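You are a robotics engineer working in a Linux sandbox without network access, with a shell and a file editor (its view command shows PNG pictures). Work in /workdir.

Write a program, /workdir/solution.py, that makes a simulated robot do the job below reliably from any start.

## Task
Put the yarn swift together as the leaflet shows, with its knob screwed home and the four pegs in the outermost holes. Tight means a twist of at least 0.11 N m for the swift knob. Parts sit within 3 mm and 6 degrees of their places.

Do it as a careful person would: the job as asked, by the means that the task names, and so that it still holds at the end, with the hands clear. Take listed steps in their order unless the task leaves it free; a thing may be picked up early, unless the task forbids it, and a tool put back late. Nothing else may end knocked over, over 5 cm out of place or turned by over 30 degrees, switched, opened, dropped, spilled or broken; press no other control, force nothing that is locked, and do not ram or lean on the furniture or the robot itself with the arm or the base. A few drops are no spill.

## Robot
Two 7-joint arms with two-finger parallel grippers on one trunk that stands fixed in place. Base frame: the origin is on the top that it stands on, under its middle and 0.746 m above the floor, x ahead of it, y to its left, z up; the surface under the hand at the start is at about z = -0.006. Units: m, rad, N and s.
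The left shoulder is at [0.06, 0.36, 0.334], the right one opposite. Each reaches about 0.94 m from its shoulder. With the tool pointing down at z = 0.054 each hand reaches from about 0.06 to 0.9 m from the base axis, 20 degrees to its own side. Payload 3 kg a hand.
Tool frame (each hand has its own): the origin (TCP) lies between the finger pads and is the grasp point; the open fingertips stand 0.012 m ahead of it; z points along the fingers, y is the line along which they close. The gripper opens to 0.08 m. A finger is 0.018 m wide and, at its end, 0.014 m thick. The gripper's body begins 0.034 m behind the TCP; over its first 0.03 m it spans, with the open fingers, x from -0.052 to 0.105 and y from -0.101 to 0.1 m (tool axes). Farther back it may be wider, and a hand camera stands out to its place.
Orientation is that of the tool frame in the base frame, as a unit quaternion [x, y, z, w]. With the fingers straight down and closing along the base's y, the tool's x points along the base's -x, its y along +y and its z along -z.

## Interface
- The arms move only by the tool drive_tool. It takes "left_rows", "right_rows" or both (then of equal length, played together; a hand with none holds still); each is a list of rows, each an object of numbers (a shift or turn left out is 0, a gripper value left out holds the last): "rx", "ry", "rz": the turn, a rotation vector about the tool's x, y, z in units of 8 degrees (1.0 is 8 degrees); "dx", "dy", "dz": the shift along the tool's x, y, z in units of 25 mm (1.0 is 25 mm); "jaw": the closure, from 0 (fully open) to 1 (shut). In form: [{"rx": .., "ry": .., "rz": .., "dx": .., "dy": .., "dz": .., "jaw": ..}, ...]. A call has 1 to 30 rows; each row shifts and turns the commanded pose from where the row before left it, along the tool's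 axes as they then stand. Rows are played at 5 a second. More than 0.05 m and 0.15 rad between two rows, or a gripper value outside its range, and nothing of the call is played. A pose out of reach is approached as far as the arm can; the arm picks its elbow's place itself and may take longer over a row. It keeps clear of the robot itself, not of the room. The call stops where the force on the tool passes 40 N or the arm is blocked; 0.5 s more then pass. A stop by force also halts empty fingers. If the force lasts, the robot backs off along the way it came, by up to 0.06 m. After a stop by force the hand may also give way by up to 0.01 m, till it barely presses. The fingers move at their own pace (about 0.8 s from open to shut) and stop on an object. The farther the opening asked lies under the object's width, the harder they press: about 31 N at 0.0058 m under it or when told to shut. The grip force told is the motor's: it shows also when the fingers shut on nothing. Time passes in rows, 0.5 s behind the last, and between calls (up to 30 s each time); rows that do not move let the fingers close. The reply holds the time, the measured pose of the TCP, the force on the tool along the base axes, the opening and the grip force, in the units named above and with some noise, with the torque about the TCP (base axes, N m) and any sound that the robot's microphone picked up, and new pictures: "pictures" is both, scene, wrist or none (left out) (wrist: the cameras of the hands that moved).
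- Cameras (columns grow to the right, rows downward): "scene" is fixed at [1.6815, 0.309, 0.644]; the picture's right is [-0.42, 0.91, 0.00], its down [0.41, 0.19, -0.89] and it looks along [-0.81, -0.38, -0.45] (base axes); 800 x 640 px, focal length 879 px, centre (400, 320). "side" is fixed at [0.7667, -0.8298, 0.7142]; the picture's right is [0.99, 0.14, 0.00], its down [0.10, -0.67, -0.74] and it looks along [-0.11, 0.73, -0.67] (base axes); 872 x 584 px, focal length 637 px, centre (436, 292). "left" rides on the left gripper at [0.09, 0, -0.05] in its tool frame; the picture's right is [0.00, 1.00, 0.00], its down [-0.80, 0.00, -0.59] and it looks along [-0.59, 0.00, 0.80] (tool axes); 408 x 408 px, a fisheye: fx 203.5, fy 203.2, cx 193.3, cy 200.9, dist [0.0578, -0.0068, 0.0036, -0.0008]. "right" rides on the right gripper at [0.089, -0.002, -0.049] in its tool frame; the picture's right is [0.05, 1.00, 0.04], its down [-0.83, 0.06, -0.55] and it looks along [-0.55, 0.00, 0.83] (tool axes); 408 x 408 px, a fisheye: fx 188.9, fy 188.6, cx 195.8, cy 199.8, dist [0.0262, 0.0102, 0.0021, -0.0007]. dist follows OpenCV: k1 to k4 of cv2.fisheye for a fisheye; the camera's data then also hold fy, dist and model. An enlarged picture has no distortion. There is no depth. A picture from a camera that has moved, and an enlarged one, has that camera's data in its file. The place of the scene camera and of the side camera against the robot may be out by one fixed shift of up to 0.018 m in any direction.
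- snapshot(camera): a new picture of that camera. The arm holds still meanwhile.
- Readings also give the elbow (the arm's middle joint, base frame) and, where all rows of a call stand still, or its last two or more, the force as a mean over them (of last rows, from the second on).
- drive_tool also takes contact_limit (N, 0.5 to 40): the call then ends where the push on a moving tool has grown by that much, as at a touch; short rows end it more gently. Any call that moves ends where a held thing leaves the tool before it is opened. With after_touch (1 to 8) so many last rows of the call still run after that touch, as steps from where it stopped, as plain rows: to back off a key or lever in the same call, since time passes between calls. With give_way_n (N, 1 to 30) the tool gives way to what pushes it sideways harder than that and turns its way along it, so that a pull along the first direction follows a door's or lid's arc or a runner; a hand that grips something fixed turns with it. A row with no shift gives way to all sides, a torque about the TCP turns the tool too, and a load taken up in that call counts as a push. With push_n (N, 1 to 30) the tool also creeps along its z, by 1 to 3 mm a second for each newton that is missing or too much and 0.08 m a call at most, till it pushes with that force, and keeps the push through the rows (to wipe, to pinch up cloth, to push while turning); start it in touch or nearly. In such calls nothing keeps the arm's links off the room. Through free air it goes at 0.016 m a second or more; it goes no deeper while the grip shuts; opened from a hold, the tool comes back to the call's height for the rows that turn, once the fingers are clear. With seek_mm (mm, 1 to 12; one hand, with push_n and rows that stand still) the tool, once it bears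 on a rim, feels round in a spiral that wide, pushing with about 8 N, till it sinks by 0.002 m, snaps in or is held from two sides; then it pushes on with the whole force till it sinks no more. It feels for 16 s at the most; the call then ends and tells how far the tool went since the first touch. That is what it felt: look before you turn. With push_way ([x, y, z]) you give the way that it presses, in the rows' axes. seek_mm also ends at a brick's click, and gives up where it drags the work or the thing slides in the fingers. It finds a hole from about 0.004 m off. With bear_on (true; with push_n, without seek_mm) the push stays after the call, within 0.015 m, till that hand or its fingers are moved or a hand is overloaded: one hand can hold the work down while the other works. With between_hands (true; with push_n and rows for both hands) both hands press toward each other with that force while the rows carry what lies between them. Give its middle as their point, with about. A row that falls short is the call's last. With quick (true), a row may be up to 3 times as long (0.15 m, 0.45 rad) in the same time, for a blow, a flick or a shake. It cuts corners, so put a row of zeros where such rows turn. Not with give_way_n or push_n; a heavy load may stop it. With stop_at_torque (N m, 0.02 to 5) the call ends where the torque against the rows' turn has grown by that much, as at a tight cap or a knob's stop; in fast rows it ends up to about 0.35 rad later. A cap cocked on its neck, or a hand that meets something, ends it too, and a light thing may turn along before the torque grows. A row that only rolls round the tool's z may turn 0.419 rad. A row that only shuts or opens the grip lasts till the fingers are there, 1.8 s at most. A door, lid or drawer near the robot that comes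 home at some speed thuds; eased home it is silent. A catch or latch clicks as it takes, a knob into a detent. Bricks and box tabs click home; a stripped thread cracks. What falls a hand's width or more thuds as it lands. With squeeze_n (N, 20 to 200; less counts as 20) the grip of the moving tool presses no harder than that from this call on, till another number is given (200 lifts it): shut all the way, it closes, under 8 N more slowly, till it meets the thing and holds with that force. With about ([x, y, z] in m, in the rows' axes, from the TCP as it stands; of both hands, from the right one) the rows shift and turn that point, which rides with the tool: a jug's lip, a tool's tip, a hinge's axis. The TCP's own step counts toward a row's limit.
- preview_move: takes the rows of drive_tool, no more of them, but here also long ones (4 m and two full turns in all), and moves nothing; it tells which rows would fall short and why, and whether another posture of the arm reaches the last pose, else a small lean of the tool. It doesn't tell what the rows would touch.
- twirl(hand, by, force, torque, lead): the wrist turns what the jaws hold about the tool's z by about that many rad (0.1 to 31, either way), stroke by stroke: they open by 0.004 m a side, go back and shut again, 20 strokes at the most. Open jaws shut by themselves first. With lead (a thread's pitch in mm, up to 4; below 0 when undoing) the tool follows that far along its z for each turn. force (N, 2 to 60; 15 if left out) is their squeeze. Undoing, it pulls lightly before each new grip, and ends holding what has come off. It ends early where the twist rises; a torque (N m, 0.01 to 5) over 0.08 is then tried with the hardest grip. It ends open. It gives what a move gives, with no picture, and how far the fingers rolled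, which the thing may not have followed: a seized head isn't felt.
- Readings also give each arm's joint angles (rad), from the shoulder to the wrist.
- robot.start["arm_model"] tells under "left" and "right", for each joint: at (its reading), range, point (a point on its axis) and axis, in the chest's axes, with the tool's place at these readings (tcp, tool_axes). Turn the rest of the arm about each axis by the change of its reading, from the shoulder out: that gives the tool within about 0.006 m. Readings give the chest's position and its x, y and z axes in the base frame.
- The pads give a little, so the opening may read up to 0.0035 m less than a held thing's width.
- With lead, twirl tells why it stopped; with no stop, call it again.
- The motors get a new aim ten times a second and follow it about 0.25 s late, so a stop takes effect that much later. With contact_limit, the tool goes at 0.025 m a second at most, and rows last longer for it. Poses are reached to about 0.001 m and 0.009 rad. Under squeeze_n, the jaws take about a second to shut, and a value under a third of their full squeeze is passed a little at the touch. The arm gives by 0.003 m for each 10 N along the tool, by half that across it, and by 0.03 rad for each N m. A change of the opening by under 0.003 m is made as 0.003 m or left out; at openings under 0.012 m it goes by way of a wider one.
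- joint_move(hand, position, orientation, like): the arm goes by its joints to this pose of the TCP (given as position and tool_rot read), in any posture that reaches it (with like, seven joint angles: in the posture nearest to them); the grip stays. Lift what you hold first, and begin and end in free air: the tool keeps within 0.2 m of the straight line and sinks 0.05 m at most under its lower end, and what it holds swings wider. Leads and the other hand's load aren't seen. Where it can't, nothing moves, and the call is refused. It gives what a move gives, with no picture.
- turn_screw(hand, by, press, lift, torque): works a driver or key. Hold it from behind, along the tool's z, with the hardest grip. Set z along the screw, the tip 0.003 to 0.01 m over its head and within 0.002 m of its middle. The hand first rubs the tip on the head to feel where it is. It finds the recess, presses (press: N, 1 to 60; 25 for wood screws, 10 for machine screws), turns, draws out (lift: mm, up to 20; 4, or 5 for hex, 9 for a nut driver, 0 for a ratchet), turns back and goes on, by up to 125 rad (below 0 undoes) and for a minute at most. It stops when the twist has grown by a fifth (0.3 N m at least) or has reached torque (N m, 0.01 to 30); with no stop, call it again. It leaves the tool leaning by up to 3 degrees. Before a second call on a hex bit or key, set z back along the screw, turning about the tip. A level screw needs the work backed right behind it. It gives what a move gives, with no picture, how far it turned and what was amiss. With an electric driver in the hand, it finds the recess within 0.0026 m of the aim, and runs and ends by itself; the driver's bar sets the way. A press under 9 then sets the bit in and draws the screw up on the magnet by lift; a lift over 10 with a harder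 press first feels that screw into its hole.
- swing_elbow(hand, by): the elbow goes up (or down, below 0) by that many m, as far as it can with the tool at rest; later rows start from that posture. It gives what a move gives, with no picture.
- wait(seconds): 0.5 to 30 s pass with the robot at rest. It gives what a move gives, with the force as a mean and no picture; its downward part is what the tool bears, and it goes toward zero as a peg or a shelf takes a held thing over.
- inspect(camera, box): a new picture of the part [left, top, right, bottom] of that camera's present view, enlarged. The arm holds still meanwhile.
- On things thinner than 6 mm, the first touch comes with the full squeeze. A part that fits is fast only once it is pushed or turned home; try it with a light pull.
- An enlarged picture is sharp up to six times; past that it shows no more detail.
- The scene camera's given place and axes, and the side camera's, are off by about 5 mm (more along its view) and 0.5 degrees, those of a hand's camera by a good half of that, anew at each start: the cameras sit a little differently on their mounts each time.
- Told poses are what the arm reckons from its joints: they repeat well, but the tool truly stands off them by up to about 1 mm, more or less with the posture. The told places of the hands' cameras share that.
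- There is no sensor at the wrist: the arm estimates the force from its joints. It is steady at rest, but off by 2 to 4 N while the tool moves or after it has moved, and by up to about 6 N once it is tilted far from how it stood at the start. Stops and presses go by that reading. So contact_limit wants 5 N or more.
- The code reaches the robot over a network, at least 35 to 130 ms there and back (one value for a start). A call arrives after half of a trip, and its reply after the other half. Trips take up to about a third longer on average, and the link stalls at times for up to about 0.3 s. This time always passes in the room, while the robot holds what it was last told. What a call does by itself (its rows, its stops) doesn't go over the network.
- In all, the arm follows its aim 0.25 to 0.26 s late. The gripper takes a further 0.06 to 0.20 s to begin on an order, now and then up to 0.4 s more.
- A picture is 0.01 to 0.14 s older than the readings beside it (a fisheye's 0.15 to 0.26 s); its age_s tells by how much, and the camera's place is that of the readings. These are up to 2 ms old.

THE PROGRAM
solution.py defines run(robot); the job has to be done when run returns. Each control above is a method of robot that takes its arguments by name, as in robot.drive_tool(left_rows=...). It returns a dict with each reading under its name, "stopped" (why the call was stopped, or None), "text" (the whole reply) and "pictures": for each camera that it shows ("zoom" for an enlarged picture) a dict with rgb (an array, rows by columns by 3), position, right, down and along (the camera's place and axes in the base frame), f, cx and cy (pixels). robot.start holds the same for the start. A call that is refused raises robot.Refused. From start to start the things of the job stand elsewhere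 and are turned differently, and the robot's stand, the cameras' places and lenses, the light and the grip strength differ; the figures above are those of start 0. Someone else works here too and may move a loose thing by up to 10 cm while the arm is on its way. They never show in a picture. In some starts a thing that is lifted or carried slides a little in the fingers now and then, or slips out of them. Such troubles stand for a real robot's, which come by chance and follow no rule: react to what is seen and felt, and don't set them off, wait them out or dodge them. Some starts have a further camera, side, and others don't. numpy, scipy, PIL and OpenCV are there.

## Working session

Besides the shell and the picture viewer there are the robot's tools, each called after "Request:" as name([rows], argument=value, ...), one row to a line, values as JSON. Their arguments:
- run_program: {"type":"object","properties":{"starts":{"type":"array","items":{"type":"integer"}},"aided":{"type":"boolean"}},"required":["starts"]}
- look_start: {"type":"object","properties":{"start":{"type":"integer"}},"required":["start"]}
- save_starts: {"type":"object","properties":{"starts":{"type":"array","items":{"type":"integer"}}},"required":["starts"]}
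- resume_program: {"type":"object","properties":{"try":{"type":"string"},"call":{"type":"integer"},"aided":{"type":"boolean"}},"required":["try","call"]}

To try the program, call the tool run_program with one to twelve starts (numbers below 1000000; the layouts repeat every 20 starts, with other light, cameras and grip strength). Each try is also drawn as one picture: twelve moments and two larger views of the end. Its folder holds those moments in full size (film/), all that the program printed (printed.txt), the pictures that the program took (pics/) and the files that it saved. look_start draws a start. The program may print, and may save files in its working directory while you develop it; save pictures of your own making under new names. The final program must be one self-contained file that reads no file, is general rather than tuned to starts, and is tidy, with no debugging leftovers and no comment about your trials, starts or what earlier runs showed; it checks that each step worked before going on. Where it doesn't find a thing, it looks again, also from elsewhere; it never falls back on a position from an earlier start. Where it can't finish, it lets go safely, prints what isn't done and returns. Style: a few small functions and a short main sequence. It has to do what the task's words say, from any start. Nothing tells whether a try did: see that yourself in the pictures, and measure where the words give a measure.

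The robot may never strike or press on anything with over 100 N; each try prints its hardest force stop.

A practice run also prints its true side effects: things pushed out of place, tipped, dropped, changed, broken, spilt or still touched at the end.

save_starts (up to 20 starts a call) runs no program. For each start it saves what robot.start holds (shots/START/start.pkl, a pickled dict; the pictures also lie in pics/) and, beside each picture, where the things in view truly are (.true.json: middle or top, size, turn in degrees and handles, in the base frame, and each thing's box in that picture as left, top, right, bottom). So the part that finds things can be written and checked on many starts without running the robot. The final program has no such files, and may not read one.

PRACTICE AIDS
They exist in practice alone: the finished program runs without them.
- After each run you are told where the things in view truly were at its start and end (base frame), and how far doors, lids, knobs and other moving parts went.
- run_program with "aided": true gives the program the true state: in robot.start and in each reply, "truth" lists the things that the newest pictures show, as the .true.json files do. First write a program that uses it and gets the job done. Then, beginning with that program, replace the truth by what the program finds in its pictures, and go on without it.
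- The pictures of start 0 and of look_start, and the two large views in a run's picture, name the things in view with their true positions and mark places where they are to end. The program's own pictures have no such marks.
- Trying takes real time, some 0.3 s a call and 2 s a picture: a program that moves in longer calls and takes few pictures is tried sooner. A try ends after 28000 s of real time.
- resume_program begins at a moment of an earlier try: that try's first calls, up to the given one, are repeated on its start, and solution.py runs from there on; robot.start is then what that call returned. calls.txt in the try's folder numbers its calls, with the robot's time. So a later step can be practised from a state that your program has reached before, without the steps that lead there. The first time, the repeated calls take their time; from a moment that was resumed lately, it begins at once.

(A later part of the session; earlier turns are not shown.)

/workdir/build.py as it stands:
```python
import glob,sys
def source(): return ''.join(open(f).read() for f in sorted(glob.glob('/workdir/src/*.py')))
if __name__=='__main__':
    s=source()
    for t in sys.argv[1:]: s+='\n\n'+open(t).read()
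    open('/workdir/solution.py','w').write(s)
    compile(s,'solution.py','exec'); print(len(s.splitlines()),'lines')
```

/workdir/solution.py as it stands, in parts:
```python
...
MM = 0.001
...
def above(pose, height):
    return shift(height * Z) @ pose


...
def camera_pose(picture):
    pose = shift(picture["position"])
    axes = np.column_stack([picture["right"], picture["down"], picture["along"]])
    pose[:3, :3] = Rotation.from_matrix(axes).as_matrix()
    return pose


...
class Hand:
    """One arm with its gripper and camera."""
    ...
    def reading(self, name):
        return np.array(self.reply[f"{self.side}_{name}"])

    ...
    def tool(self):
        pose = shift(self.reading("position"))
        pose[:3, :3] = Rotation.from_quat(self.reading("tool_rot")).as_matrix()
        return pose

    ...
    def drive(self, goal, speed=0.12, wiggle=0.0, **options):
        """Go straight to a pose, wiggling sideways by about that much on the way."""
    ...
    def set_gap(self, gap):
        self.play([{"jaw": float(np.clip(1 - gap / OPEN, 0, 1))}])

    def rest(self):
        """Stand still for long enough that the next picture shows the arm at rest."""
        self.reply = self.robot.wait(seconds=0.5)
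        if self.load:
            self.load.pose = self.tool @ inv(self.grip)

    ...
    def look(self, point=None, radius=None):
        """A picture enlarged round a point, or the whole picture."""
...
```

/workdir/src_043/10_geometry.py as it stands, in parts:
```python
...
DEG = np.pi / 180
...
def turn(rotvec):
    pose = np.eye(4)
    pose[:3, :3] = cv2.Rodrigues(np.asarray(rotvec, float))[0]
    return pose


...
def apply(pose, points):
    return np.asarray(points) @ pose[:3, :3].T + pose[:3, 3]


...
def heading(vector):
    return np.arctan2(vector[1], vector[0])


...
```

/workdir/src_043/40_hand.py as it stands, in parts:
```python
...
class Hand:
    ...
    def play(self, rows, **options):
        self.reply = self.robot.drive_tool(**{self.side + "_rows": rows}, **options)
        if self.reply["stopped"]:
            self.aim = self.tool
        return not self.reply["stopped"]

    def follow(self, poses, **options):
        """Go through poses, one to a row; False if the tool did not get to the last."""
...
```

```bash
cd /workdir && cat src/65_look.py src/20_parts.py; grep -n twirl runs/044_start617/calls.txt | cut -c1-300
```

```text
# ---------------------------------------------------------------- keeping track of things

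SLIDE = np.array([3, 3, 0.5]) * MM
SPIN = np.array([0.1, 0.1, 4]) * DEG
TWIRLED = np.array([1, 1, 15]) * DEG
ROLLS = {"spacer": (90,), "ring": (90,), "knob": (55, 90, 170), "peg": (89,)}


def measure(bench, part, views, shifts=3 * MM, turns=5 * DEG):
    """Correct a part's pose by pictures; False if it is not about where it was."""
    found = best_fit(fit(part, views, bench.others(part), share * shifts, share * turns)
                     for share in (0.4, 1, 1, 2))
    is_there = found.support > (0.52 if part.kind is FOOT else 0.61)
    if is_there:
        part.pose = found.part.pose
    return is_there


def is_seen(bench, part, views):
    return fit(part, views, bench.others(part), 1.5 * MM, 1.5 * DEG).support > 0.45


def lay_down(bench, part, views):
    """Take a loose part to lie flat if the pictures agree, and never below the floor."""
    floor = bench.obstacles().floor
    level = part.at(turn_about(part.centre, swing(part.axes[:, 2], Z)) @ part.pose)
    level.pose = above(level.pose, (floor(level.cloud) - level.cloud[:, 2]).max())
    flat = fit(level, views, bench.others(part), SLIDE, SPIN)
    if flat.support > fit(part, views, bench.others(part), MM, DEG).support - 0.04:
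        part.pose = flat.part.pose
    part.pose = above(part.pose, (floor(part.cloud) - part.cloud[:, 2]).max(initial=0))


def survey(bench, stations, height=0.38, spin=0.0):
    """Overlapping pictures of the board and its surroundings, and whole pictures."""
    tiles, wholes = [], []
    for hand, along in itertools.product(bench.empty_hands(), stations):
        point = apply(bench.board.pose, along * X)
        if hand is bench.nearest_hand(point) or norm((point - hand.shoulder)[:2]) < 0.86:
            go_to_view(bench, hand, point, height, spin)
            tiles += [hand.look(point + across * bench.board.axes[:, 1], 0.18)
                      for across in (-0.12, 0.12)]
            wholes.append(hand.look())
    return tiles, wholes


def calibrate_on_foot(bench, hand, foot):
    """Refine a camera's mount, and the kit's size and height, by views all round the foot."""
    views = []
    for spin in (-90 * DEG, 0, 90 * DEG):
        go_to_view(bench, hand, foot.point(SPINDLE_TOP * Z), 0.08, spin)
        views += hand.look_at(foot, 0.006)
    found = best_fit(fit(foot, views, bench.others(foot), stretch=0.02, mount=(0.4 * MM, 0.3 * DEG))
                     for _ in range(6))
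    if found.support < 0.65:
        raise Trouble("the spindle foot is not where it was")
    hand.mount = found.correction @ hand.mount
    foot.pose, foot.scale = found.part.pose, found.part.scale
    bench.board.pose[2, 3], bench.board.scale = foot.pose[2, 3], foot.scale


def find_workplace(bench, spin):
    """Find the board, the leaflet behind it and the spindle foot on it; the foot."""
    scene = bench.robot.snapshot(camera="scene")["pictures"]["scene"]
    bench.board = find_board(View(scene, camera_pose(scene), np.eye(4)), shift(0.65 * X))
    hand = bench.nearest_hand(bench.board.centre)
    go_to_view(bench, hand, bench.board.centre, 0.45, spin)
    bench.board = board = find_board(hand.look(), bench.board.pose)
    tiles, wholes = survey(bench, (-0.2, 0, 0.2), 0.38, spin)
    leaflet = find_leaflet(board, wholes)
    models = [resting(FOOT, 0, board.scale)]
    feet = [fit(found.part, tiles, stretch=0.02) for height in (-6 * MM, 6 * MM)
            for found in search(models, tiles, [], above(board.pose, height), (0.2, 0.17))[:2]]
    if leaflet.support < 0.55 or best_fit(feet).support < 0.4:
        raise Trouble("the leaflet or the spindle foot cannot be seen")
    if board.local(leaflet.part.centre)[1] < 0:
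        board.pose = board.pose @ turn(np.pi * Z)
    bench.things = [leaflet.part, best_fit(feet).part]
    return bench.things[-1]


def get_bearings(bench, spin):
    """Calibrate both hand cameras and find the work."""
    for hand in bench.hands:
        hand.drive(above(hand.aim, 0.4 - hand.aim[2, 3]) @ turn(spin * Z))
        hand.rest()
        if not hand.calibrate_on_pads():
            raise Trouble(f"the {hand.side} camera does not make out its fingers")
    foot = find_workplace(bench, spin)
    for hand in reversed(bench.hands):
        calibrate_on_foot(bench, hand, foot)
    bench.swift = [foot]


def locate_board(bench, views):
    """Fit the board's outline, and place the peg rack that is part of it."""
    board = best_fit(fit(bench.board, views, bench.things, reach * MM * (X + Y), 1.5 * DEG * Z)
                     for reach in (3, 6, 6, 12, 12)).part
    rack = Part(RACK, board.pose @ shift(RACK_ON_BOARD * board.scale * MM), board.scale)
    bench.board, bench.things = board, bench.others(*bench.loose(RACK)) + [rack]


def level_move(before, after, turning=True):
    """The move in the plane of the board that takes a part from one pose to another."""
    period = np.pi / 2 if before.kind in (CROSS, UPPER_ARM) else np.pi
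    yaw = turning * wrap(heading(after.axes[:, 0]) - heading(before.axes[:, 0]), period)
    return shift((after.centre - before.centre) * [1, 1, 0]) @ turn_about(before.centre, yaw * Z)


def locate_swift(bench, views):
    """Find the swift anew, by its topmost bar, if it is not where it was."""
    bar = bench.mounted(*BARS)[-1]
    if is_seen(bench, bar, views):
        return
    found = search([resting(bar.kind, 0, bar.scale)], views, bench.loose(LEAFLET, RACK),
                   above(bench.board.pose, bar.kind.seat * bar.scale * MM))
    if not found or found[0].support < 0.45:
        raise Trouble("the swift cannot be found")
    change = level_move(bar, found[0].part)
    for part in bench.swift:
        part.pose = change @ part.pose


def missing_kinds(bench):
    kinds = [CROSS, LOWER_ARM, UPPER_ARM, SPACER, RING, KNOB, PEG]
    known = [part.kind for part in bench.things]
    return [kind for kind in kinds for _ in range((4 if kind is PEG else 1) - known.count(kind))]


def is_convincing(found, views, least):
    """Whether a fit has that support, and not just because other things hide most of it."""
    return found.support > least and fit(found.part, views, (), MM, DEG).support > 0.25


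def find_upright(bench, kind, views):
    fits = search([resting(kind, 0, bench.board.scale)], views, bench.things, bench.board.pose)
    return next((found.part for found in fits if is_convincing(found, views, 0.56)), None)


def find_fallen(bench, kind, views):
    """Look closely at the places where a part may lie on any of its sides."""
    rolls = (0, *ROLLS.get(kind.name, (90, 180, 270)))
    models = [resting(kind, roll * DEG, bench.board.scale) for roll in rolls]
    for guess, *_ in search(models, views, bench.things, above(bench.board.pose, -3 * MM))[:3]:
        hand, size, close = bench.nearest_hand(guess.centre), guess.shape.size * MM, []
        for spin in (-35 * DEG, 35 * DEG):
            go_to_view(bench, hand, guess.centre, 0.2 + size / 3, spin)
            close.append(hand.look(guess.centre, size / 2 + 0.02))
        floor = shift([*guess.centre[:2], bench.obstacles().floor(guess.centre)])
        spun = [model.at(floor @ turn(yaw * DEG * Z) @ model.pose)
                for model in models for yaw in range(0, 360, 20)]
        found = best_fit([fit(part, close, bench.things, turns=10 * DEG) for part in [guess] + spun]
                         + search(models, close, bench.things, floor, (size, size)))
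        if is_convincing(found, close, 0.6):
            return found.part
    return None


def find_on_swift(bench, kind, _):
    """Look closely for a part that is due next, in its seat or caught above it."""
    for seat in open_seats(bench, kind) if kind is bench.due else ():
        centre = Part(kind, pose_of(seat)).centre
        hand = bench.nearest_hand(centre)
        go_to_view(bench, hand, centre, 0.17)
        measure_swift(bench, hand, landmark(bench, seat))
        guesses = [Part(kind, above(pose_of(seat), height), bench.board.scale)
                   for height in (0, *seat.ledges)]
        views = hand.look_at(guesses[0], 0.02)
        found = best_fit(fit(guess, views, bench.things, turns=turns)
                         for guess in guesses for turns in (SPIN, TWIRLED))
        if found.support > 0.65:
            return found.part
    return None


def take_stock(bench):
    """Look over the bench, from more sides if need be, until every part is accounted for."""
    views = []
    for height, spin in ((0.38, 0), (0.32, 50 * DEG), (0.32, -50 * DEG)):
        tiles, wholes = survey(bench, (-0.33, -0.11, 0.1, 0.3), height, spin)
        if not views:
            locate_board(bench, wholes)
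            locate_swift(bench, tiles)
            for part in bench.loose(*STACK, PEG) + bench.mounted(PEG):
                if not bench.holder(part) and not is_seen(bench, part, tiles):
                    bench.forget(part)
        views += tiles
        for find in (find_upright, find_on_swift, find_fallen):
            for kind in missing_kinds(bench):
                if part := find(bench, kind, views):
                    lay_down(bench, part, views)
                    bench.things.append(part)
        if not missing_kinds(bench):
            return
    raise Trouble(f"the {missing_kinds(bench)[0].name} cannot be found")


# ---------------------------------------------------------------- the kit (mm at full size)

# period: the turn about z that leaves it alike (0: round); marks: (x, z, radius) of the
# spots that are enlarged to measure it; width and grips: the width between the fingers and
# the (x, z, cost) of grasp points; seat: its height in the swift; ledges: the heights above its
# seat at which it meets the spindle, a lap or a hole.
Kind = namedtuple("Kind", "name shape period marks width grips seat ledges",
                  defaults=(2 * np.pi, (), 0, (), 0, ()))
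USUAL_SIZE = 0.965
BEVEL = 0.08
SPINDLE_TOP = 101.4
THREAD_END = 89.5
KNOB_HOME = 91.5
OUTER_HOLE = 150


def lapped_bar(length, width, height, notch_up):
    """The three boxes of a bar with a half lap in its middle."""
    end, side, top, lap = length / 2 - BEVEL, width / 2 - BEVEL, height - BEVEL, width / 2 + 0.65
    low, high = (0, height / 2 - 0.25) if notch_up else (height / 2 + 0.25, top)
    return [((-end, -side, 0), (-lap, side, top)), ((lap, -side, 0), (end, side, top)),
            ((-lap, -side, low), (lap, side, high))]


def bar_grips(places, height):
    return [(side * x, height + 3 * high, (x / 80) ** 2 + 1.5 * high)
            for x in places for side in (-1, 1) for high in (0, 1)]


def spindle_ledges(underside):
    """How far above its seat a hole with its mouth at that height meets the thread's two ends."""
    return [SPINDLE_TOP - underside, THREAD_END - underside]


def swift_arm(name, notch_up):
    spans = [(x, 0, 18) for x in (-OUTER_HOLE, -110, 110, OUTER_HOLE)]
    spans.append((0, 0, 8.8) if notch_up else (0, 9.2, 18))
    holes = [(x, z, 4.8, facing) for x, low, high in spans for z, facing in ((high, 1), (low, -1))]
    return Kind(name, Shape(lapped_bar(330, 30, 18, notch_up), holes=holes), np.pi,
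                marks=[(0, 12, 36), (-125, 12, 48), (125, 12, 48)],
                width=30, grips=bar_grips((32, 50, 70, 90, 130), 15.5),
                seat=64, ledges=spindle_ledges(64) if notch_up else spindle_ledges(73) + [9])


FOOT = Kind("spindle foot",
            Shape(lapped_bar(220, 36, 24, True),
                  profile=[(4, 12), (4, SPINDLE_TOP - 1.8), (3, SPINDLE_TOP)]),
            period=np.pi, marks=[(0, 96, 16), (0, 20, 100)])
CROSS = Kind("cross foot",
             Shape(lapped_bar(220, 36, 24, False), holes=[(0, 24, 4.75, 1), (0, 12.2, 4.75, -1)]),
             period=np.pi, marks=[(0, 18, 38), (-95, 18, 38), (95, 18, 38)],
             width=36, grips=bar_grips((30, 64, 70, 85), 19),
             seat=0, ledges=spindle_ledges(12) + [24, 12])
SPACER = Kind("spacer",
              Shape(profile=[(20, 0), (20, 10), (15, 14), (15, 26), (20, 30), (20, 40)],
                    holes=[(0, 40, 4.5, 1), (0, 0, 4.5, -1)]),
              period=0, marks=[(0, 22, 32)], width=40, grips=[(0, 43, 0), (0, 35, 1), (0, 20, 4)],
              seat=24, ledges=spindle_ledges(24))
LOWER_ARM = swift_arm("lower arm", True)
UPPER_ARM = swift_arm("upper arm", False)
RING = Kind("ring", Shape(profile=[(16, 0), (16, 8)], holes=[(0, 8, 4.5, 1), (0, 0, 4.5, -1)]),
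            period=0, marks=[(0, 4, 24)], width=32, grips=[(0, 14.5, 0), (0, 16, 1.5)],
            seat=82, ledges=spindle_ledges(82))
KNOB = Kind("knob",
            Shape(profile=[(12, 0), (12, 4), (17, 7), (17, 16), (16, 20), (3, 22.5)],
                  holes=[(0, 0, 4.2, -1)], sides=12, crease=12 * DEG),
            period=30 * DEG, marks=[(0, 12, 27)], width=33, grips=[(0, 18, 0), (0, 21, 1.5)],
            seat=SPINDLE_TOP - 1.7)
PEG = Kind("peg",
           Shape(profile=[(3, 0), (4.4, 2.4), (4.4, 16), (8, 16), (8, 20), (7, 24), (7, 82),
                          (9, 87), (9, 93), (5, 98)]),
           period=0, marks=[(0, 52, 56), (0, 14, 22)],
           width=14, grips=[(0, 68, 0), (0, 60, 0.5), (0, 74, 1), (0, 35, 3)], seat=66, ledges=[16])
RACK = Kind("peg rack", Shape([((-92.5, -15, 0), (92.5, 15, 18))]), np.pi)
BOARD = Kind("board", Shape([((-400, -160, -8), (400, 160, 0))]))
LEAFLET = Kind("leaflet", Shape([((-210, 0, 3), (210, 3, 302))]))
LEAFLET_LEAN = 30 * DEG
RACK_ON_BOARD = np.array([267.5, 115, 0])
STACK = (FOOT, CROSS, SPACER, LOWER_ARM, UPPER_ARM, RING, KNOB)
ARMS = (LOWER_ARM, UPPER_ARM)
BARS = (FOOT, CROSS, *ARMS)


# ---------------------------------------------------------------- the hand (mm, tool frame)

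CAMERA_BOXES = [((25, -25, -95), (120, 25, -36)), ((30, -12, -115), (90, 12, -62))]


def hand_boxes(gap):
    """The hand without its camera, with the fingers that far apart."""
    y = gap / MM / 2
    finger = np.array([((-9, y, -7), (9, y + 14, 12)), ((-11, y + 4, -22), (11, y + 21, -7)),
                       ((-11, y + 10, -36), (11, y + 27, -22))])
    body = [((-25, -101, -60), (25, 101, -35)), ((-32, -104, -115), (32, 104, -60)),
            ((-52, -18, -88), (-25, 18, -42)), ((-70, -50, -150), (50, 85, -115)),
            ((-50, -50, -290), (50, 50, -150))]
    return np.concatenate([finger, np.sort(finger * [1, -1, 1], axis=1), body])


def pad_edges():
    """The edges of the black pads of the open fingers, as their camera sees them."""
    near_top, near_end, far_top = np.array([(9, 49.4, -5.2), (9, 49.4, 10.05), (-8.6, 48, -5.2)])
    lines = [(near_top, near_end)] + [(c, c - 7 * Y) for c in (near_top, near_end, far_top)]
    for (start, end), mirror in itertools.product(lines, ([1, 1, 1], [1, -1, 1])):
        yield line_edges(start * mirror, end * mirror, X, 14)[2:-2]


PADS = Kind("finger pads", Shape(lines=pad_edges()))
447:447 588.4 s twirl
462:462 672.8 s twirl
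467:467 739.6 s twirl
472:472 802.0 s twirl
477:477 863.2 s twirl
482:482 882.5 s twirl
```

```bash
cd /workdir && sed -n 440,560p runs/044_start617/calls.txt | awk '{printf "%s:%s %s | ", $1,$2,$4}'; echo; ls runs/044_start617/ runs/044_start617/film; ls runs/044_start617/pics | grep png | tr '\n' ' ' | cut -c1-300; echo; grep -n twirl runs/044_start604/calls.txt; cat g.sh; cat pv.py
```

```text
440:539.8 inspect | 441:539.9 inspect | 442:541.6 drive_tool | 443:542.9 drive_tool | 444:545.1 drive_tool | 445:546.2 wait | 446:546.2 inspect | 447:588.4 twirl | 448:589.3 swing_elbow | 449:590.2 drive_tool | 450:591.8 drive_tool | 451:592.9 wait | 452:592.9 inspect | 453:593.0 inspect | 454:593.2 inspect | 455:596.2 joint_move | 456:599.9 joint_move | 457:601.0 wait | 458:601.0 inspect | 459:603.2 drive_tool | 460:603.9 drive_tool | 461:606.5 drive_tool | 462:672.8 twirl | 463:673.6 swing_elbow | 464:674.7 wait | 465:674.7 inspect | 466:675.6 drive_tool | 467:739.6 twirl | 468:740.6 swing_elbow | 469:741.7 wait | 470:741.7 inspect | 471:744.6 drive_tool | 472:802.0 twirl | 473:802.8 swing_elbow | 474:803.9 wait | 475:804.0 inspect | 476:805.8 drive_tool | 477:863.2 twirl | 478:864.3 swing_elbow | 479:865.4 wait | 480:865.5 inspect | 481:867.3 drive_tool | 482:882.5 twirl | 483:883.4 swing_elbow | 484:884.4 wait | 485:884.5 inspect | 486:887.4 drive_tool | 487:888.5 drive_tool | 488:892.3 drive_tool | 489:893.7 drive_tool | 490:894.5 drive_tool | 491:896.0 drive_tool | 492:899.7 drive_tool | 493:901.1 drive_tool | 494:901.9 drive_tool | 495:903.1 drive_tool | 496:906.8 drive_tool | 497:908.2 drive_tool | 498:909.0 drive_tool | 499:910.1 drive_tool | 500:913.9 drive_tool | 501:915.3 drive_tool | 502:916.0 drive_tool | 503:917.2 drive_tool | 504:921.0 drive_tool | 505:922.8 drive_tool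 | 506:923.5 drive_tool | 507:924.7 drive_tool | 508:926.2 drive_tool | 509:927.3 wait | 510:927.4 inspect | 511:927.5 inspect | 512:928.7 wait | 513:929.8 wait | 514:931.2 drive_tool | 515:933.8 drive_tool | 516:936.6 joint_move | 517:938.2 joint_move | 518:939.3 drive_tool | 519:940.4 wait | 520:940.4 inspect | 521:940.5 inspect | 522:940.6 snapshot | 523:943.1 joint_move | 524:944.2 wait | 525:944.2 inspect | 526:944.3 inspect | 527:944.4 snapshot | 528:946.2 joint_move | 529:947.3 wait | 530:947.4 inspect | 531:947.4 inspect | 532:947.5 snapshot | 533:950.6 joint_move | 534:954.1 joint_move | 535:955.5 drive_tool | 536:956.6 wait | 537:956.7 inspect | 538:956.8 inspect | 539:956.8 snapshot | 540:958.0 joint_move | 541:959.1 wait | 542:959.2 inspect | 543:959.2 inspect | 544:959.3 snapshot | 545:960.5 joint_move | 546:961.6 wait | 547:961.6 inspect | 548:961.7 inspect | 549:961.8 snapshot | 550:963.5 joint_move | 551:964.6 wait | 552:964.6 inspect | 553:964.7 inspect | 554:964.8 snapshot | 555:967.4 wait | 556:968.4 wait | 557:972.2 joint_move | 558:973.7 joint_move | 559:974.8 wait | 560:974.9 inspect | 
runs/044_start617/:
calls.txt
film
film.png
pics
printed.txt
solution.py

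runs/044_start617/film:
00_0s.png
01_31s.png
02_77s.png
03_147s.png
04_216s.png
05_303s.png
06_429s.png
07_673s.png
08_1009s.png
09_1180s.png
10_1377s.png
11_1549s.png
000_left.png 000_right.png 000_scene.png 000_side.png 003_zoom.png 004_zoom.png 008_zoom.png 009_zoom.png 010_scene.png 015_right.png 018_zoom.png 019_zoom.png 020_right.png 024_zoom.png 025_zoom.png 026_right.png 029_zoom.png 030_zoom.png 031_right.png 036_zoom.png 037_zoom.png 038_left.png 042_zoo

372:372 481.4 s twirl
387:387 557.2 s twirl
393:393 628.9 s twirl
399:399 699.2 s twirl
405:405 741.2 s twirl
540:540 910.2 s twirl
#!/bin/bash
# usage: g.sh RUN
for d in runs/$1_start*; do echo "== $d"; grep -e 'Looking again' -e CRASH -e 'Not done' -e 'miss [1-9]' -e 'measure False' $d/printed.txt | cut -c1-130 | uniq -c | head -${2:-14}; echo "   twists" $(grep '<< twist_knob' $d/printed.txt | cut -d' ' -f3); done
"""pv.py run out cols w measure-numbers... : pictures of logged measures with the fitted model drawn"""
import sys,glob,pickle
from lib import *
def load(run):
    L,V=pickle.load(open(f'runs/{run}/log.pkl','rb'))
    files=sorted([f for f in glob.glob(f'runs/{run}/pics/*.png') if '/000_' not in f and 'scene' not in f and 'side' not in f],key=lambda f:int(f.split('/')[-1].split('_')[0]))
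    files=files[len(files)-len(V):]
    def view(i):
        p,t,m,gap,side=V[i]; p=dict(p); p['rgb']=cv2.imread(files[i])[...,::-1].copy()
        return View(p,t,m,[Part(Kind('hand',Solid(hand_boxes(gap))),t)])
    return L,V,files,view
ALL={k.name:k for k in (*STACK,PEG,RACK,BOARD,LEAFLET)}
if __name__=='__main__':
    L,V,files,view=load(sys.argv[1]); print(len(V),len(files)); ims=[]
    for a in sys.argv[5:]:
        raw=a.endswith('r'); e=L[int(a.rstrip('r'))]
        for i in e['views']:
            v=view(i); im=draw([] if raw else [Part(ALL[e['kind']],e['after'],e['scale'])],v)
            cv2.putText(im,f"#{a} {files[i].split('/')[-1]}",(5,30),0,1,(0,255,255),2); ims.append(im)
    mont(ims,sys.argv[2],int(sys.argv[3]),int(sys.argv[4]))
```

```bash
cd /workdir && python - <<'E'
import cv2,numpy as np,glob
ims=[]
for n in (465,470,475,480,485,510,511,520,522,527,532,539):
    f=glob.glob(f'runs/044_start617/pics/{n}_*.png')[0]
    im=cv2.resize(cv2.imread(f),(340,340)); cv2.putText(im,f.split('/')[-1],(5,20),0,0.6,(0,255,255),2); ims.append(im)
cv2.imwrite('m617a.png',np.vstack([np.hstack(ims[i:i+4]) for i in (0,4,8)]))
E
```

```text
Traceback (most recent call last):
  File "<stdin>", line 4, in <module>
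IndexError: list index out of range
```

View /workdir/m617a.png

```text
The path /workdir/m617a.png does not exist. Please provide a valid path.
```

```bash
cd /workdir && ls runs/044_start617/pics | grep png | sort -n | tr '\n' ' ' | sed 's/.png//g; s/_zoom//g' | cut -c1-2500
```

```text
000_left 000_right 000_scene 000_side 003 004 008 009 010_scene 015_right 018 019 020_right 024 025 026_right 029 030 031_right 036 037 038_left 042 043 044_left 047 048 049_left 053 054 058 059 062 063 068 069 073 074 078 079 082 083 084_right 088 089 090_right 094 095 096_right 101 102 103_left 106 107 108_left 112 113 114_left 117 118 119_left 124 128 132 133 146 147 148_right 151 152 153_right 156 157 159_right 163 164 165_left 169 170 171_left 174 175 176_left 179 180 181_left 186 192 199 207 213 214 219 220 228 229 236 237 241 242 245 246 251 252 258 259 260 261 266 267 272 273 277 278 282 283 288 289 293 294 295 296 299 305 310 311 312 317 322 326 330 331 332 336 337 342 343 349 350 351 352 358 359 363 364 368 369 373 374 375 376 382 383 388 389 394 395 396 397 403 404 408 409 413 414 418 419 423 424 425 426 431 436 441 442 443 448 453 457 461 462 463 467 472 478 479 480 485 492 493 494 498 506 512 518 524 529 555 556 565 566 567_right 570 571 572_right 575 576 577_right 582 583 584_left 588 589 590_left 593 594 595_left 598 599 600_left 606 607 608_right 611 612 613_right 616 617 618_right 622 623 624_left 627 628 629_left 632 633 634_left 637 638 639_left 645 646 647_right 651 652 653_right 656 657 658_right 662 663 664_left 667 668 669_left 672 673 674_left 677 678 679_left 685 686 687_right 690 691 692_right 695 696 697_right 701 702 703_left 706 707 708_left 711 712 713_left 717 718 719_left 725 726 727_right 730 731 732_right 735 736 737_right 741 742 743_left 746 747 748_left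 751 752 753_left 756 757 758_left 764 765 766_right 769 770 771_right 774 775 776_right 781 782 783_left 786 787 788_left 791 792 793_left 796 797 798_left 804 805 806_right 809 810 811_right 814 815 816_right 820 821 822_left 825 826 827_left 830 831 832_left 835 836 837_left 844 845 846_right 849 850 851_right 854 855 856_right 860 861 862_left 865 866 867_left 870 871 872_left 875 876 877_left 883 884 885_right 888 889 890_right 893 894 895_right 899 900 901_left 904 905 906_left 909 910 911_left 914 915 916_left 923 924 925_right 928 929 930_right 933 934 935_right 939 940 941_left 944 945 946_left 949 950 951_left 954 955 956_left 962 963 964_right 967 968 969_right 972 973 974_right 978 979 980_left 983 984 985_left 988 989 990_left 993 995 996_left 1002 1003 1004_right 1007 1008 1009_right 1012 1013 1014_right 1018 1019 1020_left 1023 1024 1025_left 1028 1029 1030_left 1033 1034 1035_left 1041 1042 1043_right 1046 1047 1048_right 1051 1052 1053_right 1057 1058 105
```

```bash
cd /workdir && cat > mp.py <<'E'
import cv2,numpy as np,glob,sys
run,out,w,cols=sys.argv[1],sys.argv[2],int(sys.argv[3]),int(sys.argv[4]); ims=[]
for n in sys.argv[5:]:
    f=glob.glob(f'runs/{run}/pics/{int(n):03d}_*.png')[0]
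    im=cv2.resize(cv2.imread(f),(w,w)); cv2.putText(im,f.split('/')[-1],(5,20),0,0.6,(0,255,255),2); ims.append(im)
while len(ims)%cols: ims.append(ims[0]*0)
cv2.imwrite(out,np.vstack([np.hstack(ims[i:i+cols]) for i in range(0,len(ims),cols)]))
E
python mp.py 044_start617 m617a.png 340 4 506 512 518 524 529 555 556 565 567 572 577 584
```

```text
(no output)
```

View /workdir/m617a.png

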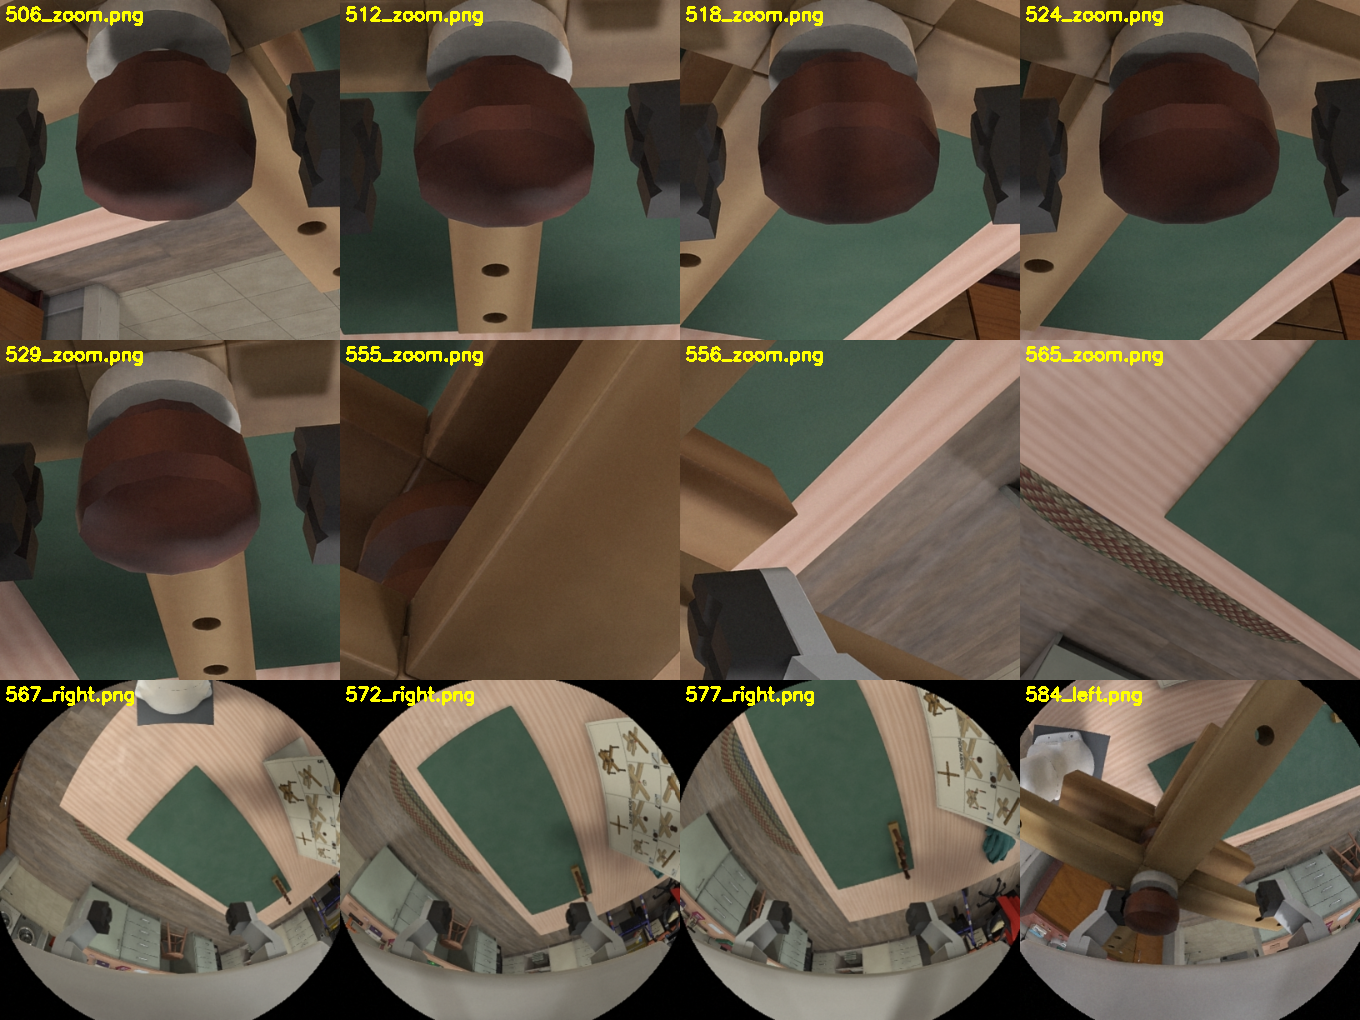

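```bash
cd /workdir && cp -r src src_044 && cp solution.py solution_044.py && ls *.py | tr '\n' ' ' && cat > tail_probe.py <<'E'
np.set_printoptions(suppress=True,linewidth=200)
def run(robot):
    h=Hand.__new__(Hand); h.robot,h.side,h.reply=robot,'left',robot.start
    h.load=None
    r=robot.snapshot(camera='left'); h.lens=r['pictures']['left']; h.reply=robot.wait(seconds=0.5)
    h.mount=h.told_mount=inv(h.tool)@camera_pose(h.lens); h.aim=h.tool
    def show(n):
        print(n,h.reply['time_s'],(h.tool[:3,3]/MM).round(1),'F',h.reading('wrist_force'),'M',h.reading('moment'),'gap',h.gap,h.reading('grasp_force'),h.reply['stopped'])
    def pic():
        h.look(h.tool[:3,3],0.035)
    show('start'); pic()
    robot.inspect(camera='side',box=[380,200,520,340])
    h.set_gap(h.gap+0.012); show('open'); pic()
    for i in range(4):
        h.drive(above(h.aim,0.004),0.02); h.rest(); show('up'); pic()
E
python build.py tail_probe.py
```

```text
base0.py big.py build.py dev_dims.py e1.py e10.py e11.py e2.py e3.py e4.py e41.py e5.py e6.py e7.py e8.py e9.py ed.py geom_old.py kin0.py lib.py mont.py mp.py offs.py pv.py solution.py solution_044.py t1.py t10.py t11.py t12.py t13.py t14.py t15.py t16.py t17.py t18.py t19.py t2.py t20.py t21.py t22.py t23.py t24.py t3.py t4.py t5.py t6.py t7.py t8.py t9.py tail_dev.py tail_land.py tail_log.py tail_mech.py tail_res.py tail_survey.py tail_top.py tail_x.py truth.py 1965 lines
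```

Request:
resume_program(try="044_start617", call=506)

```text
start 617: the program ran to its end; ended at 934 s after 18 calls; force stops 0; side effects: swift knob is still touched; picture: runs/045_start617/film.png
truly, at the start (base frame, m): cross foot middle [0.306, -0.243, 0.015], turned -130.0 degrees; turned spacer middle [0.726, -0.306, 0.018], turned 16.0 degrees; swift arm middle [0.495, -0.368, 0.016], turned 91.0 degrees; swift arm middle [0.839, -0.042, 0.016], turned -137.0 degrees; nylon ring middle [0.405, -0.296, 0.011], turned -124.0 degrees; skein peg middle [0.689, 0.067, 0.055], turned 7.0 degrees; skein peg middle [0.718, 0.097, 0.055], turned 133.0 degrees; skein peg middle [0.747, 0.127, 0.055], turned -132.0 degrees; skein peg middle [0.776, 0.157, 0.055], turned -125.0 degrees; swift knob middle [0.778, -0.233, 0.015], turned 0.0 degrees; spindle foot middle [0.613, -0.119, 0.054], turned 46.0 degrees; green project board middle [0.637, -0.142, 0.012], turned 46.0 degrees; yarn swift leaflet middle [0.341, 0.089, 0.132], turned 40.0 degrees
truly, at the end (base frame, m): cross foot middle [0.602, -0.118, 0.03], turned 130.0 degrees; turned spacer middle [0.601, -0.117, 0.06], turned 25.0 degrees; swift arm middle [0.602, -0.117, 0.087], turned 40.0 degrees; swift arm middle [0.602, -0.117, 0.087], turned 130.0 degrees; nylon ring middle [0.601, -0.117, 0.099], turned -115.0 degrees; skein peg middle [0.689, 0.067, 0.055], turned 7.0 degrees; skein peg middle [0.718, 0.097, 0.055], turned 133.0 degrees; skein peg middle [0.747, 0.127, 0.055], turned -132.0 degrees; skein peg middle [0.776, 0.157, 0.055], turned -125.0 degrees; swift knob middle [0.602, -0.117, 0.115], turned 166.0 degrees; spindle foot middle [0.602, -0.117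, 0.066], turned 39.0 degrees; green project board middle [0.637, -0.142, 0.012], turned 46.0 degrees; yarn swift leaflet middle [0.341, 0.089, 0.132], turned 40.0 degrees
start 924.7 [ 613.2 -120.4  101.9] F [ 0.5 -0.1 -0.8] M [ 0.04 -0.27 -0.06] gap 0.0431 0.1 None
open 926.0 [ 613.7 -120.3  101.9] F [ 0.2 -0.4 -0.7] M [ 0.01 -0.29 -0.06] gap 0.0547 0.1 None
up 928.1 [ 613.2 -120.8  102. ] F [-0.7 -1.9 -4.1] M [ 0.   -0.17 -0.09] gap 0.055 0.1 None
up 930.2 [ 613.2 -120.1  105.9] F [-1.8 -1.7 -6. ] M [ 0.06 -0.32 -0.09] gap 0.0552 0.0 None
up 932.3 [ 613.5 -120.5  110.1] F [-1.1 -1.1 -6.2] M [ 0.   -0.17 -0.01] gap 0.0552 0.0 None
up 934.4 [ 613.4 -120.3  114. ] F [-2.3  0.  -5.9] M [-0.13 -0.26 -0.02] gap 0.0552 0.1 None
```

```bash
cd /workdir && ls runs/045_start617/pics | grep png | sort -n | tail -9 | tr '\n' ' '; python mp.py 045_start617 m617b.png 440 3 $(ls runs/045_start617/pics | grep png | sort -n | tail -7 | head -6 | cut -d_ -f1)
```

```text
553_left.png 555_zoom.png 556_zoom.png 558_zoom.png 561_zoom.png 564_zoom.png 567_zoom.png 570_zoom.png 
```

View /workdir/m617b.png

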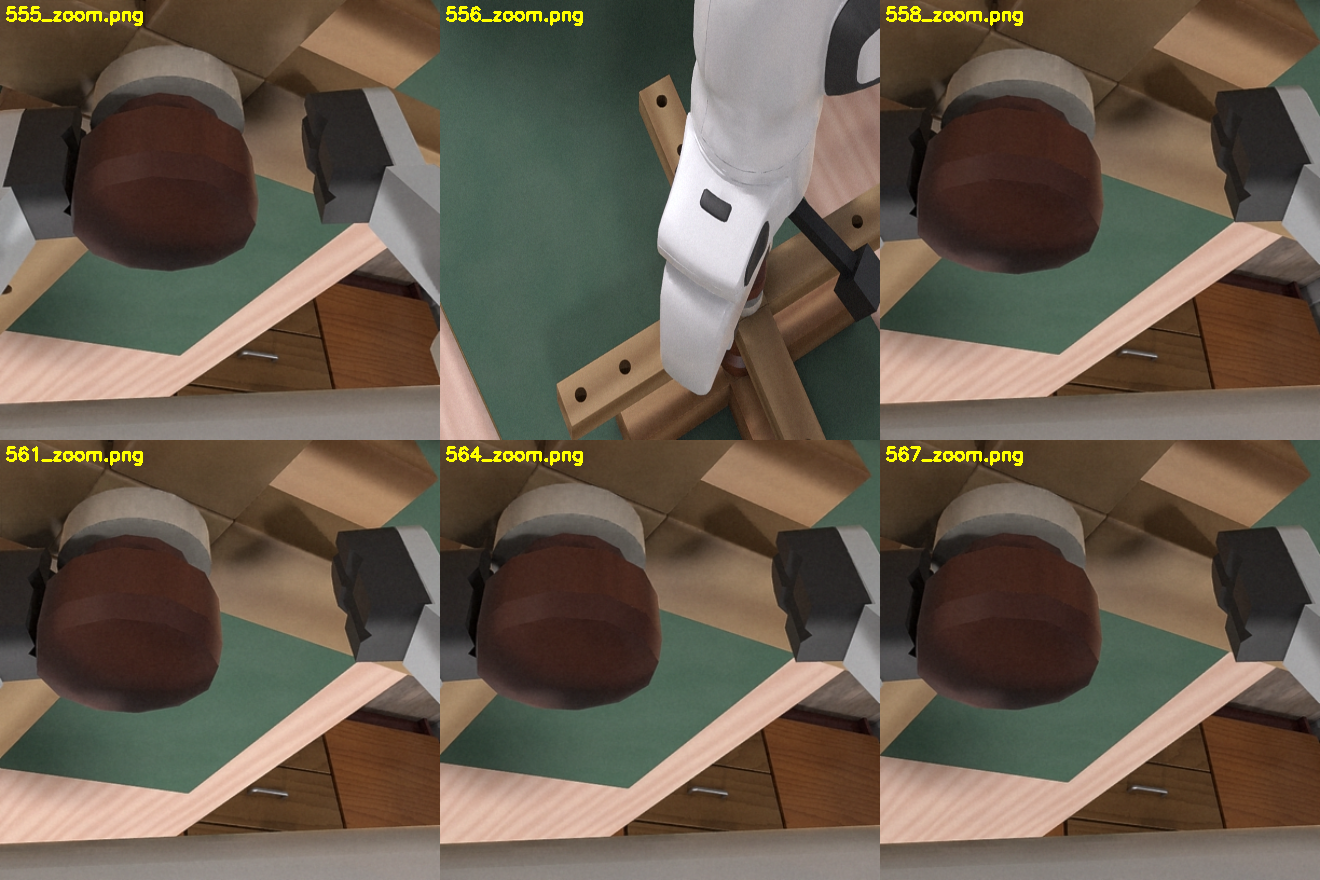

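```bash
cd /workdir && cat > probe_head.py <<'E'
np.set_printoptions(suppress=True,linewidth=200)
def setup(robot,side='left'):
    h=Hand.__new__(Hand); h.robot,h.side,h.reply=robot,side,robot.start
    h.load=None
    r=robot.snapshot(camera=side); h.lens=r['pictures'][side]; h.reply=robot.wait(seconds=0.5)
    h.mount=h.told_mount=inv(h.tool)@camera_pose(h.lens); h.aim=h.tool
    def show(n,look=True):
        s=''
        if look:
            for t in robot.snapshot(camera=side).get('truth',[]):
                if 'knob' in t['name']: s+=f" knob {(apply(inv(h.tool),np.array(t['centre']))/MM).round(1)} yaw {t.get('yaw')}"
                if 'cross' in t['name']: s+=f" cross {t.get('yaw')}"
        print(n,h.reply['time_s'],(h.tool[:3,3]/MM).round(1),round(heading(h.tool[:3,0])/DEG,1),'F',h.reading('wrist_force'),'Mz',h.reading('moment')[2],'gap',h.gap,h.reply['stopped'] or '',s)
    return h,show
E
cat > tail_probe.py <<'E'
def run(robot):
    h,show=setup(robot)
    show('start')
    h.set_gap(0); show('shut'); h.set_gap(h.gap+0.012); h.rest(); show('open')
    h.drive(above(h.aim,-0.004),0.01,contact_limit=15); show('down'); h.drive(above(h.aim,0.004),0.01); h.rest(); show('up')
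    h.set_gap(0); show('shut'); h.set_gap(h.gap+0.012); h.rest(); show('open')
    for a in (2,4,6):
        h.set_gap(0); h.play([{}]*6+[{'rz':-a/80}]*10,push_n=5); show(f'back {a}'); h.set_gap(h.gap+0.012); h.rest(); show('open')
E
python build.py probe_head.py tail_probe.py
```

```text
1974 lines
```

Request:
resume_program(try="044_start617", call=506, aided=true)

```text
start 617: the program ran to its end; ended at 960 s after 36 calls; force stops 0; side effects: swift knob is still touched; picture: runs/046_start617/film.png
truly, at the start (base frame, m): cross foot middle [0.306, -0.243, 0.015], turned -130.0 degrees; turned spacer middle [0.726, -0.306, 0.018], turned 16.0 degrees; swift arm middle [0.495, -0.368, 0.016], turned 91.0 degrees; swift arm middle [0.839, -0.042, 0.016], turned -137.0 degrees; nylon ring middle [0.405, -0.296, 0.011], turned -124.0 degrees; skein peg middle [0.689, 0.067, 0.055], turned 7.0 degrees; skein peg middle [0.718, 0.097, 0.055], turned 133.0 degrees; skein peg middle [0.747, 0.127, 0.055], turned -132.0 degrees; skein peg middle [0.776, 0.157, 0.055], turned -125.0 degrees; swift knob middle [0.778, -0.233, 0.015], turned 0.0 degrees; spindle foot middle [0.613, -0.119, 0.054], turned 46.0 degrees; green project board middle [0.637, -0.142, 0.012], turned 46.0 degrees; yarn swift leaflet middle [0.341, 0.089, 0.132], turned 40.0 degrees
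truly, at the end (base frame, m): cross foot middle [0.604, -0.126, 0.018], turned 131.0 degrees; turned spacer middle [0.604, -0.126, 0.048], turned 26.0 degrees; swift arm middle [0.604, -0.126, 0.075], turned 41.0 degrees; swift arm middle [0.604, -0.126, 0.075], turned 131.0 degrees; nylon ring middle [0.604, -0.126, 0.087], turned -113.0 degrees; skein peg middle [0.689, 0.067, 0.055], turned 7.0 degrees; skein peg middle [0.718, 0.097, 0.055], turned 133.0 degrees; skein peg middle [0.747, 0.127, 0.055], turned -132.0 degrees; skein peg middle [0.776, 0.157, 0.055], turned -125.0 degrees; swift knob middle [0.603, -0.126, 0.103], turned 178.0 degrees; spindle foot middle [0.604, -0.126, 0.055], turned 41.0 degrees; green project board middle [0.637, -0.142, 0.012], turned 46.0 degrees; yarn swift leaflet middle [0.341, 0.089, 0.132], turned 40.0 degrees
start 924.7 [ 613.2 -120.4  101.9] 75.5 F [ 0.7 -0.2 -0.8] Mz -0.06 gap 0.0431   cross 131.0 knob [-0.2 -6.3 -1.1] yaw 167.0
shut 926.6 [ 611.3 -121.4  102. ] 75.5 F [-3.5 -1.5  0. ] Mz -0.05 gap 0.0314   cross 131.0 knob [ 0.3 -0.4 -1. ] yaw 167.0
open 928.7 [ 613.7 -120.3  102. ] 75.3 F [ 0.8 -0.3 -1. ] Mz -0.02 gap 0.0433   cross 131.0 knob [-0.2 -5.8 -1. ] yaw 167.0
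down 929.9 [ 614.3 -121.4  102. ] 74.5 F [ 0.3 -0.3  9.9] Mz 0.09 gap 0.0433   cross 131.0 knob [-0.1 -5.5 -1. ] yaw 166.0
up 932.2 [ 613.9 -121.   102. ] 74.4 F [ 0.5 -0.3  5.6] Mz 0.02 gap 0.0433   cross 131.0 knob [ 0.3 -6.2 -1. ] yaw 166.0
shut 933.8 [ 611.2 -123.   102.7] 74.3 F [-6.6 -1.4  5.8] Mz 0.03 gap 0.0314   cross 131.0 knob [-0.1 -0.2 -0.3] yaw 166.0
open 936.3 [ 611.1 -122.7  102.3] 74.3 F [ 1.6  0.2 -1.1] Mz 0.04 gap 0.0433   cross 131.0 knob [ 0.3 -5.4 -0.7] yaw 166.0
back 2 941.6 [ 610.7 -123.8  102.4] 76.0 F [-3.6 -0.6  3.3] Mz -0.08 gap 0.0314   cross 130.0 knob [ 0.8  0.1 -0.6] yaw 168.0
open 944.1 [ 611.5 -123.3  102.1] 76.0 F [2.7 1.  0.3] Mz 0.01 gap 0.0431   cross 130.0 knob [-0.1 -5.6 -0.9] yaw 168.0
back 4 949.6 [ 610.3 -125.2  102.3] 79.9 F [-5.   1.1  4.9] Mz -0.16 gap 0.0314   cross 130.0 knob [ 0.1 -0.3 -0.7] yaw 172.0
open 952.1 [ 610.6 -124.9  102. ] 79.9 F [ 1.7  1.8 -2.2] Mz -0.05 gap 0.0431   cross 130.0 knob [-0.1 -5.7 -1. ] yaw 172.0
back 6 957.6 [ 609.3 -126.8  102.5] 86.0 F [-3.7  0.6  6.2] Mz -0.3 gap 0.0314   cross 131.0 knob [ 0.8 -0.4 -0.5] yaw 178.0
open 960.1 [ 609.5 -126.5  101.7] 86.0 F [ 1.   0.4 -0.3] Mz -0.12 gap 0.0431   cross 131.0 knob [ 0.  -6.5 -1.3] yaw 178.0
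```

```bash
cd /workdir && cat > tail_probe.py <<'E'
def run(robot):
    h,show=setup(robot)
    home=h.tool
    def test():
        h.drive(home,0.01); h.set_gap(0); h.set_gap(h.gap+0.012); h.rest(); show('  open')
    show('start')
    h.drive(above(h.aim,-0.009),0.01,contact_limit=30); show('down'); test()
    for ax,a in ((Y,10),(Y,-10),(X,8),(X,-8)):
        h.drive(above(home,-0.005),0.01,contact_limit=30); h.drive(h.aim@turn(a*DEG*ax),contact_limit=25); show(f'tilt {ax} {a}'); test()
    for a in (15,-15):
        h.drive(above(home,-0.005),0.01,contact_limit=30); h.follow([h.aim@turn(a*s*DEG*Z) for s in np.linspace(0,1,10)]); show(f'spin {a}'); home=h.aim.copy(); home[2,3]+=0.005; test()
E
python build.py probe_head.py tail_probe.py
```

```text
1977 lines
```

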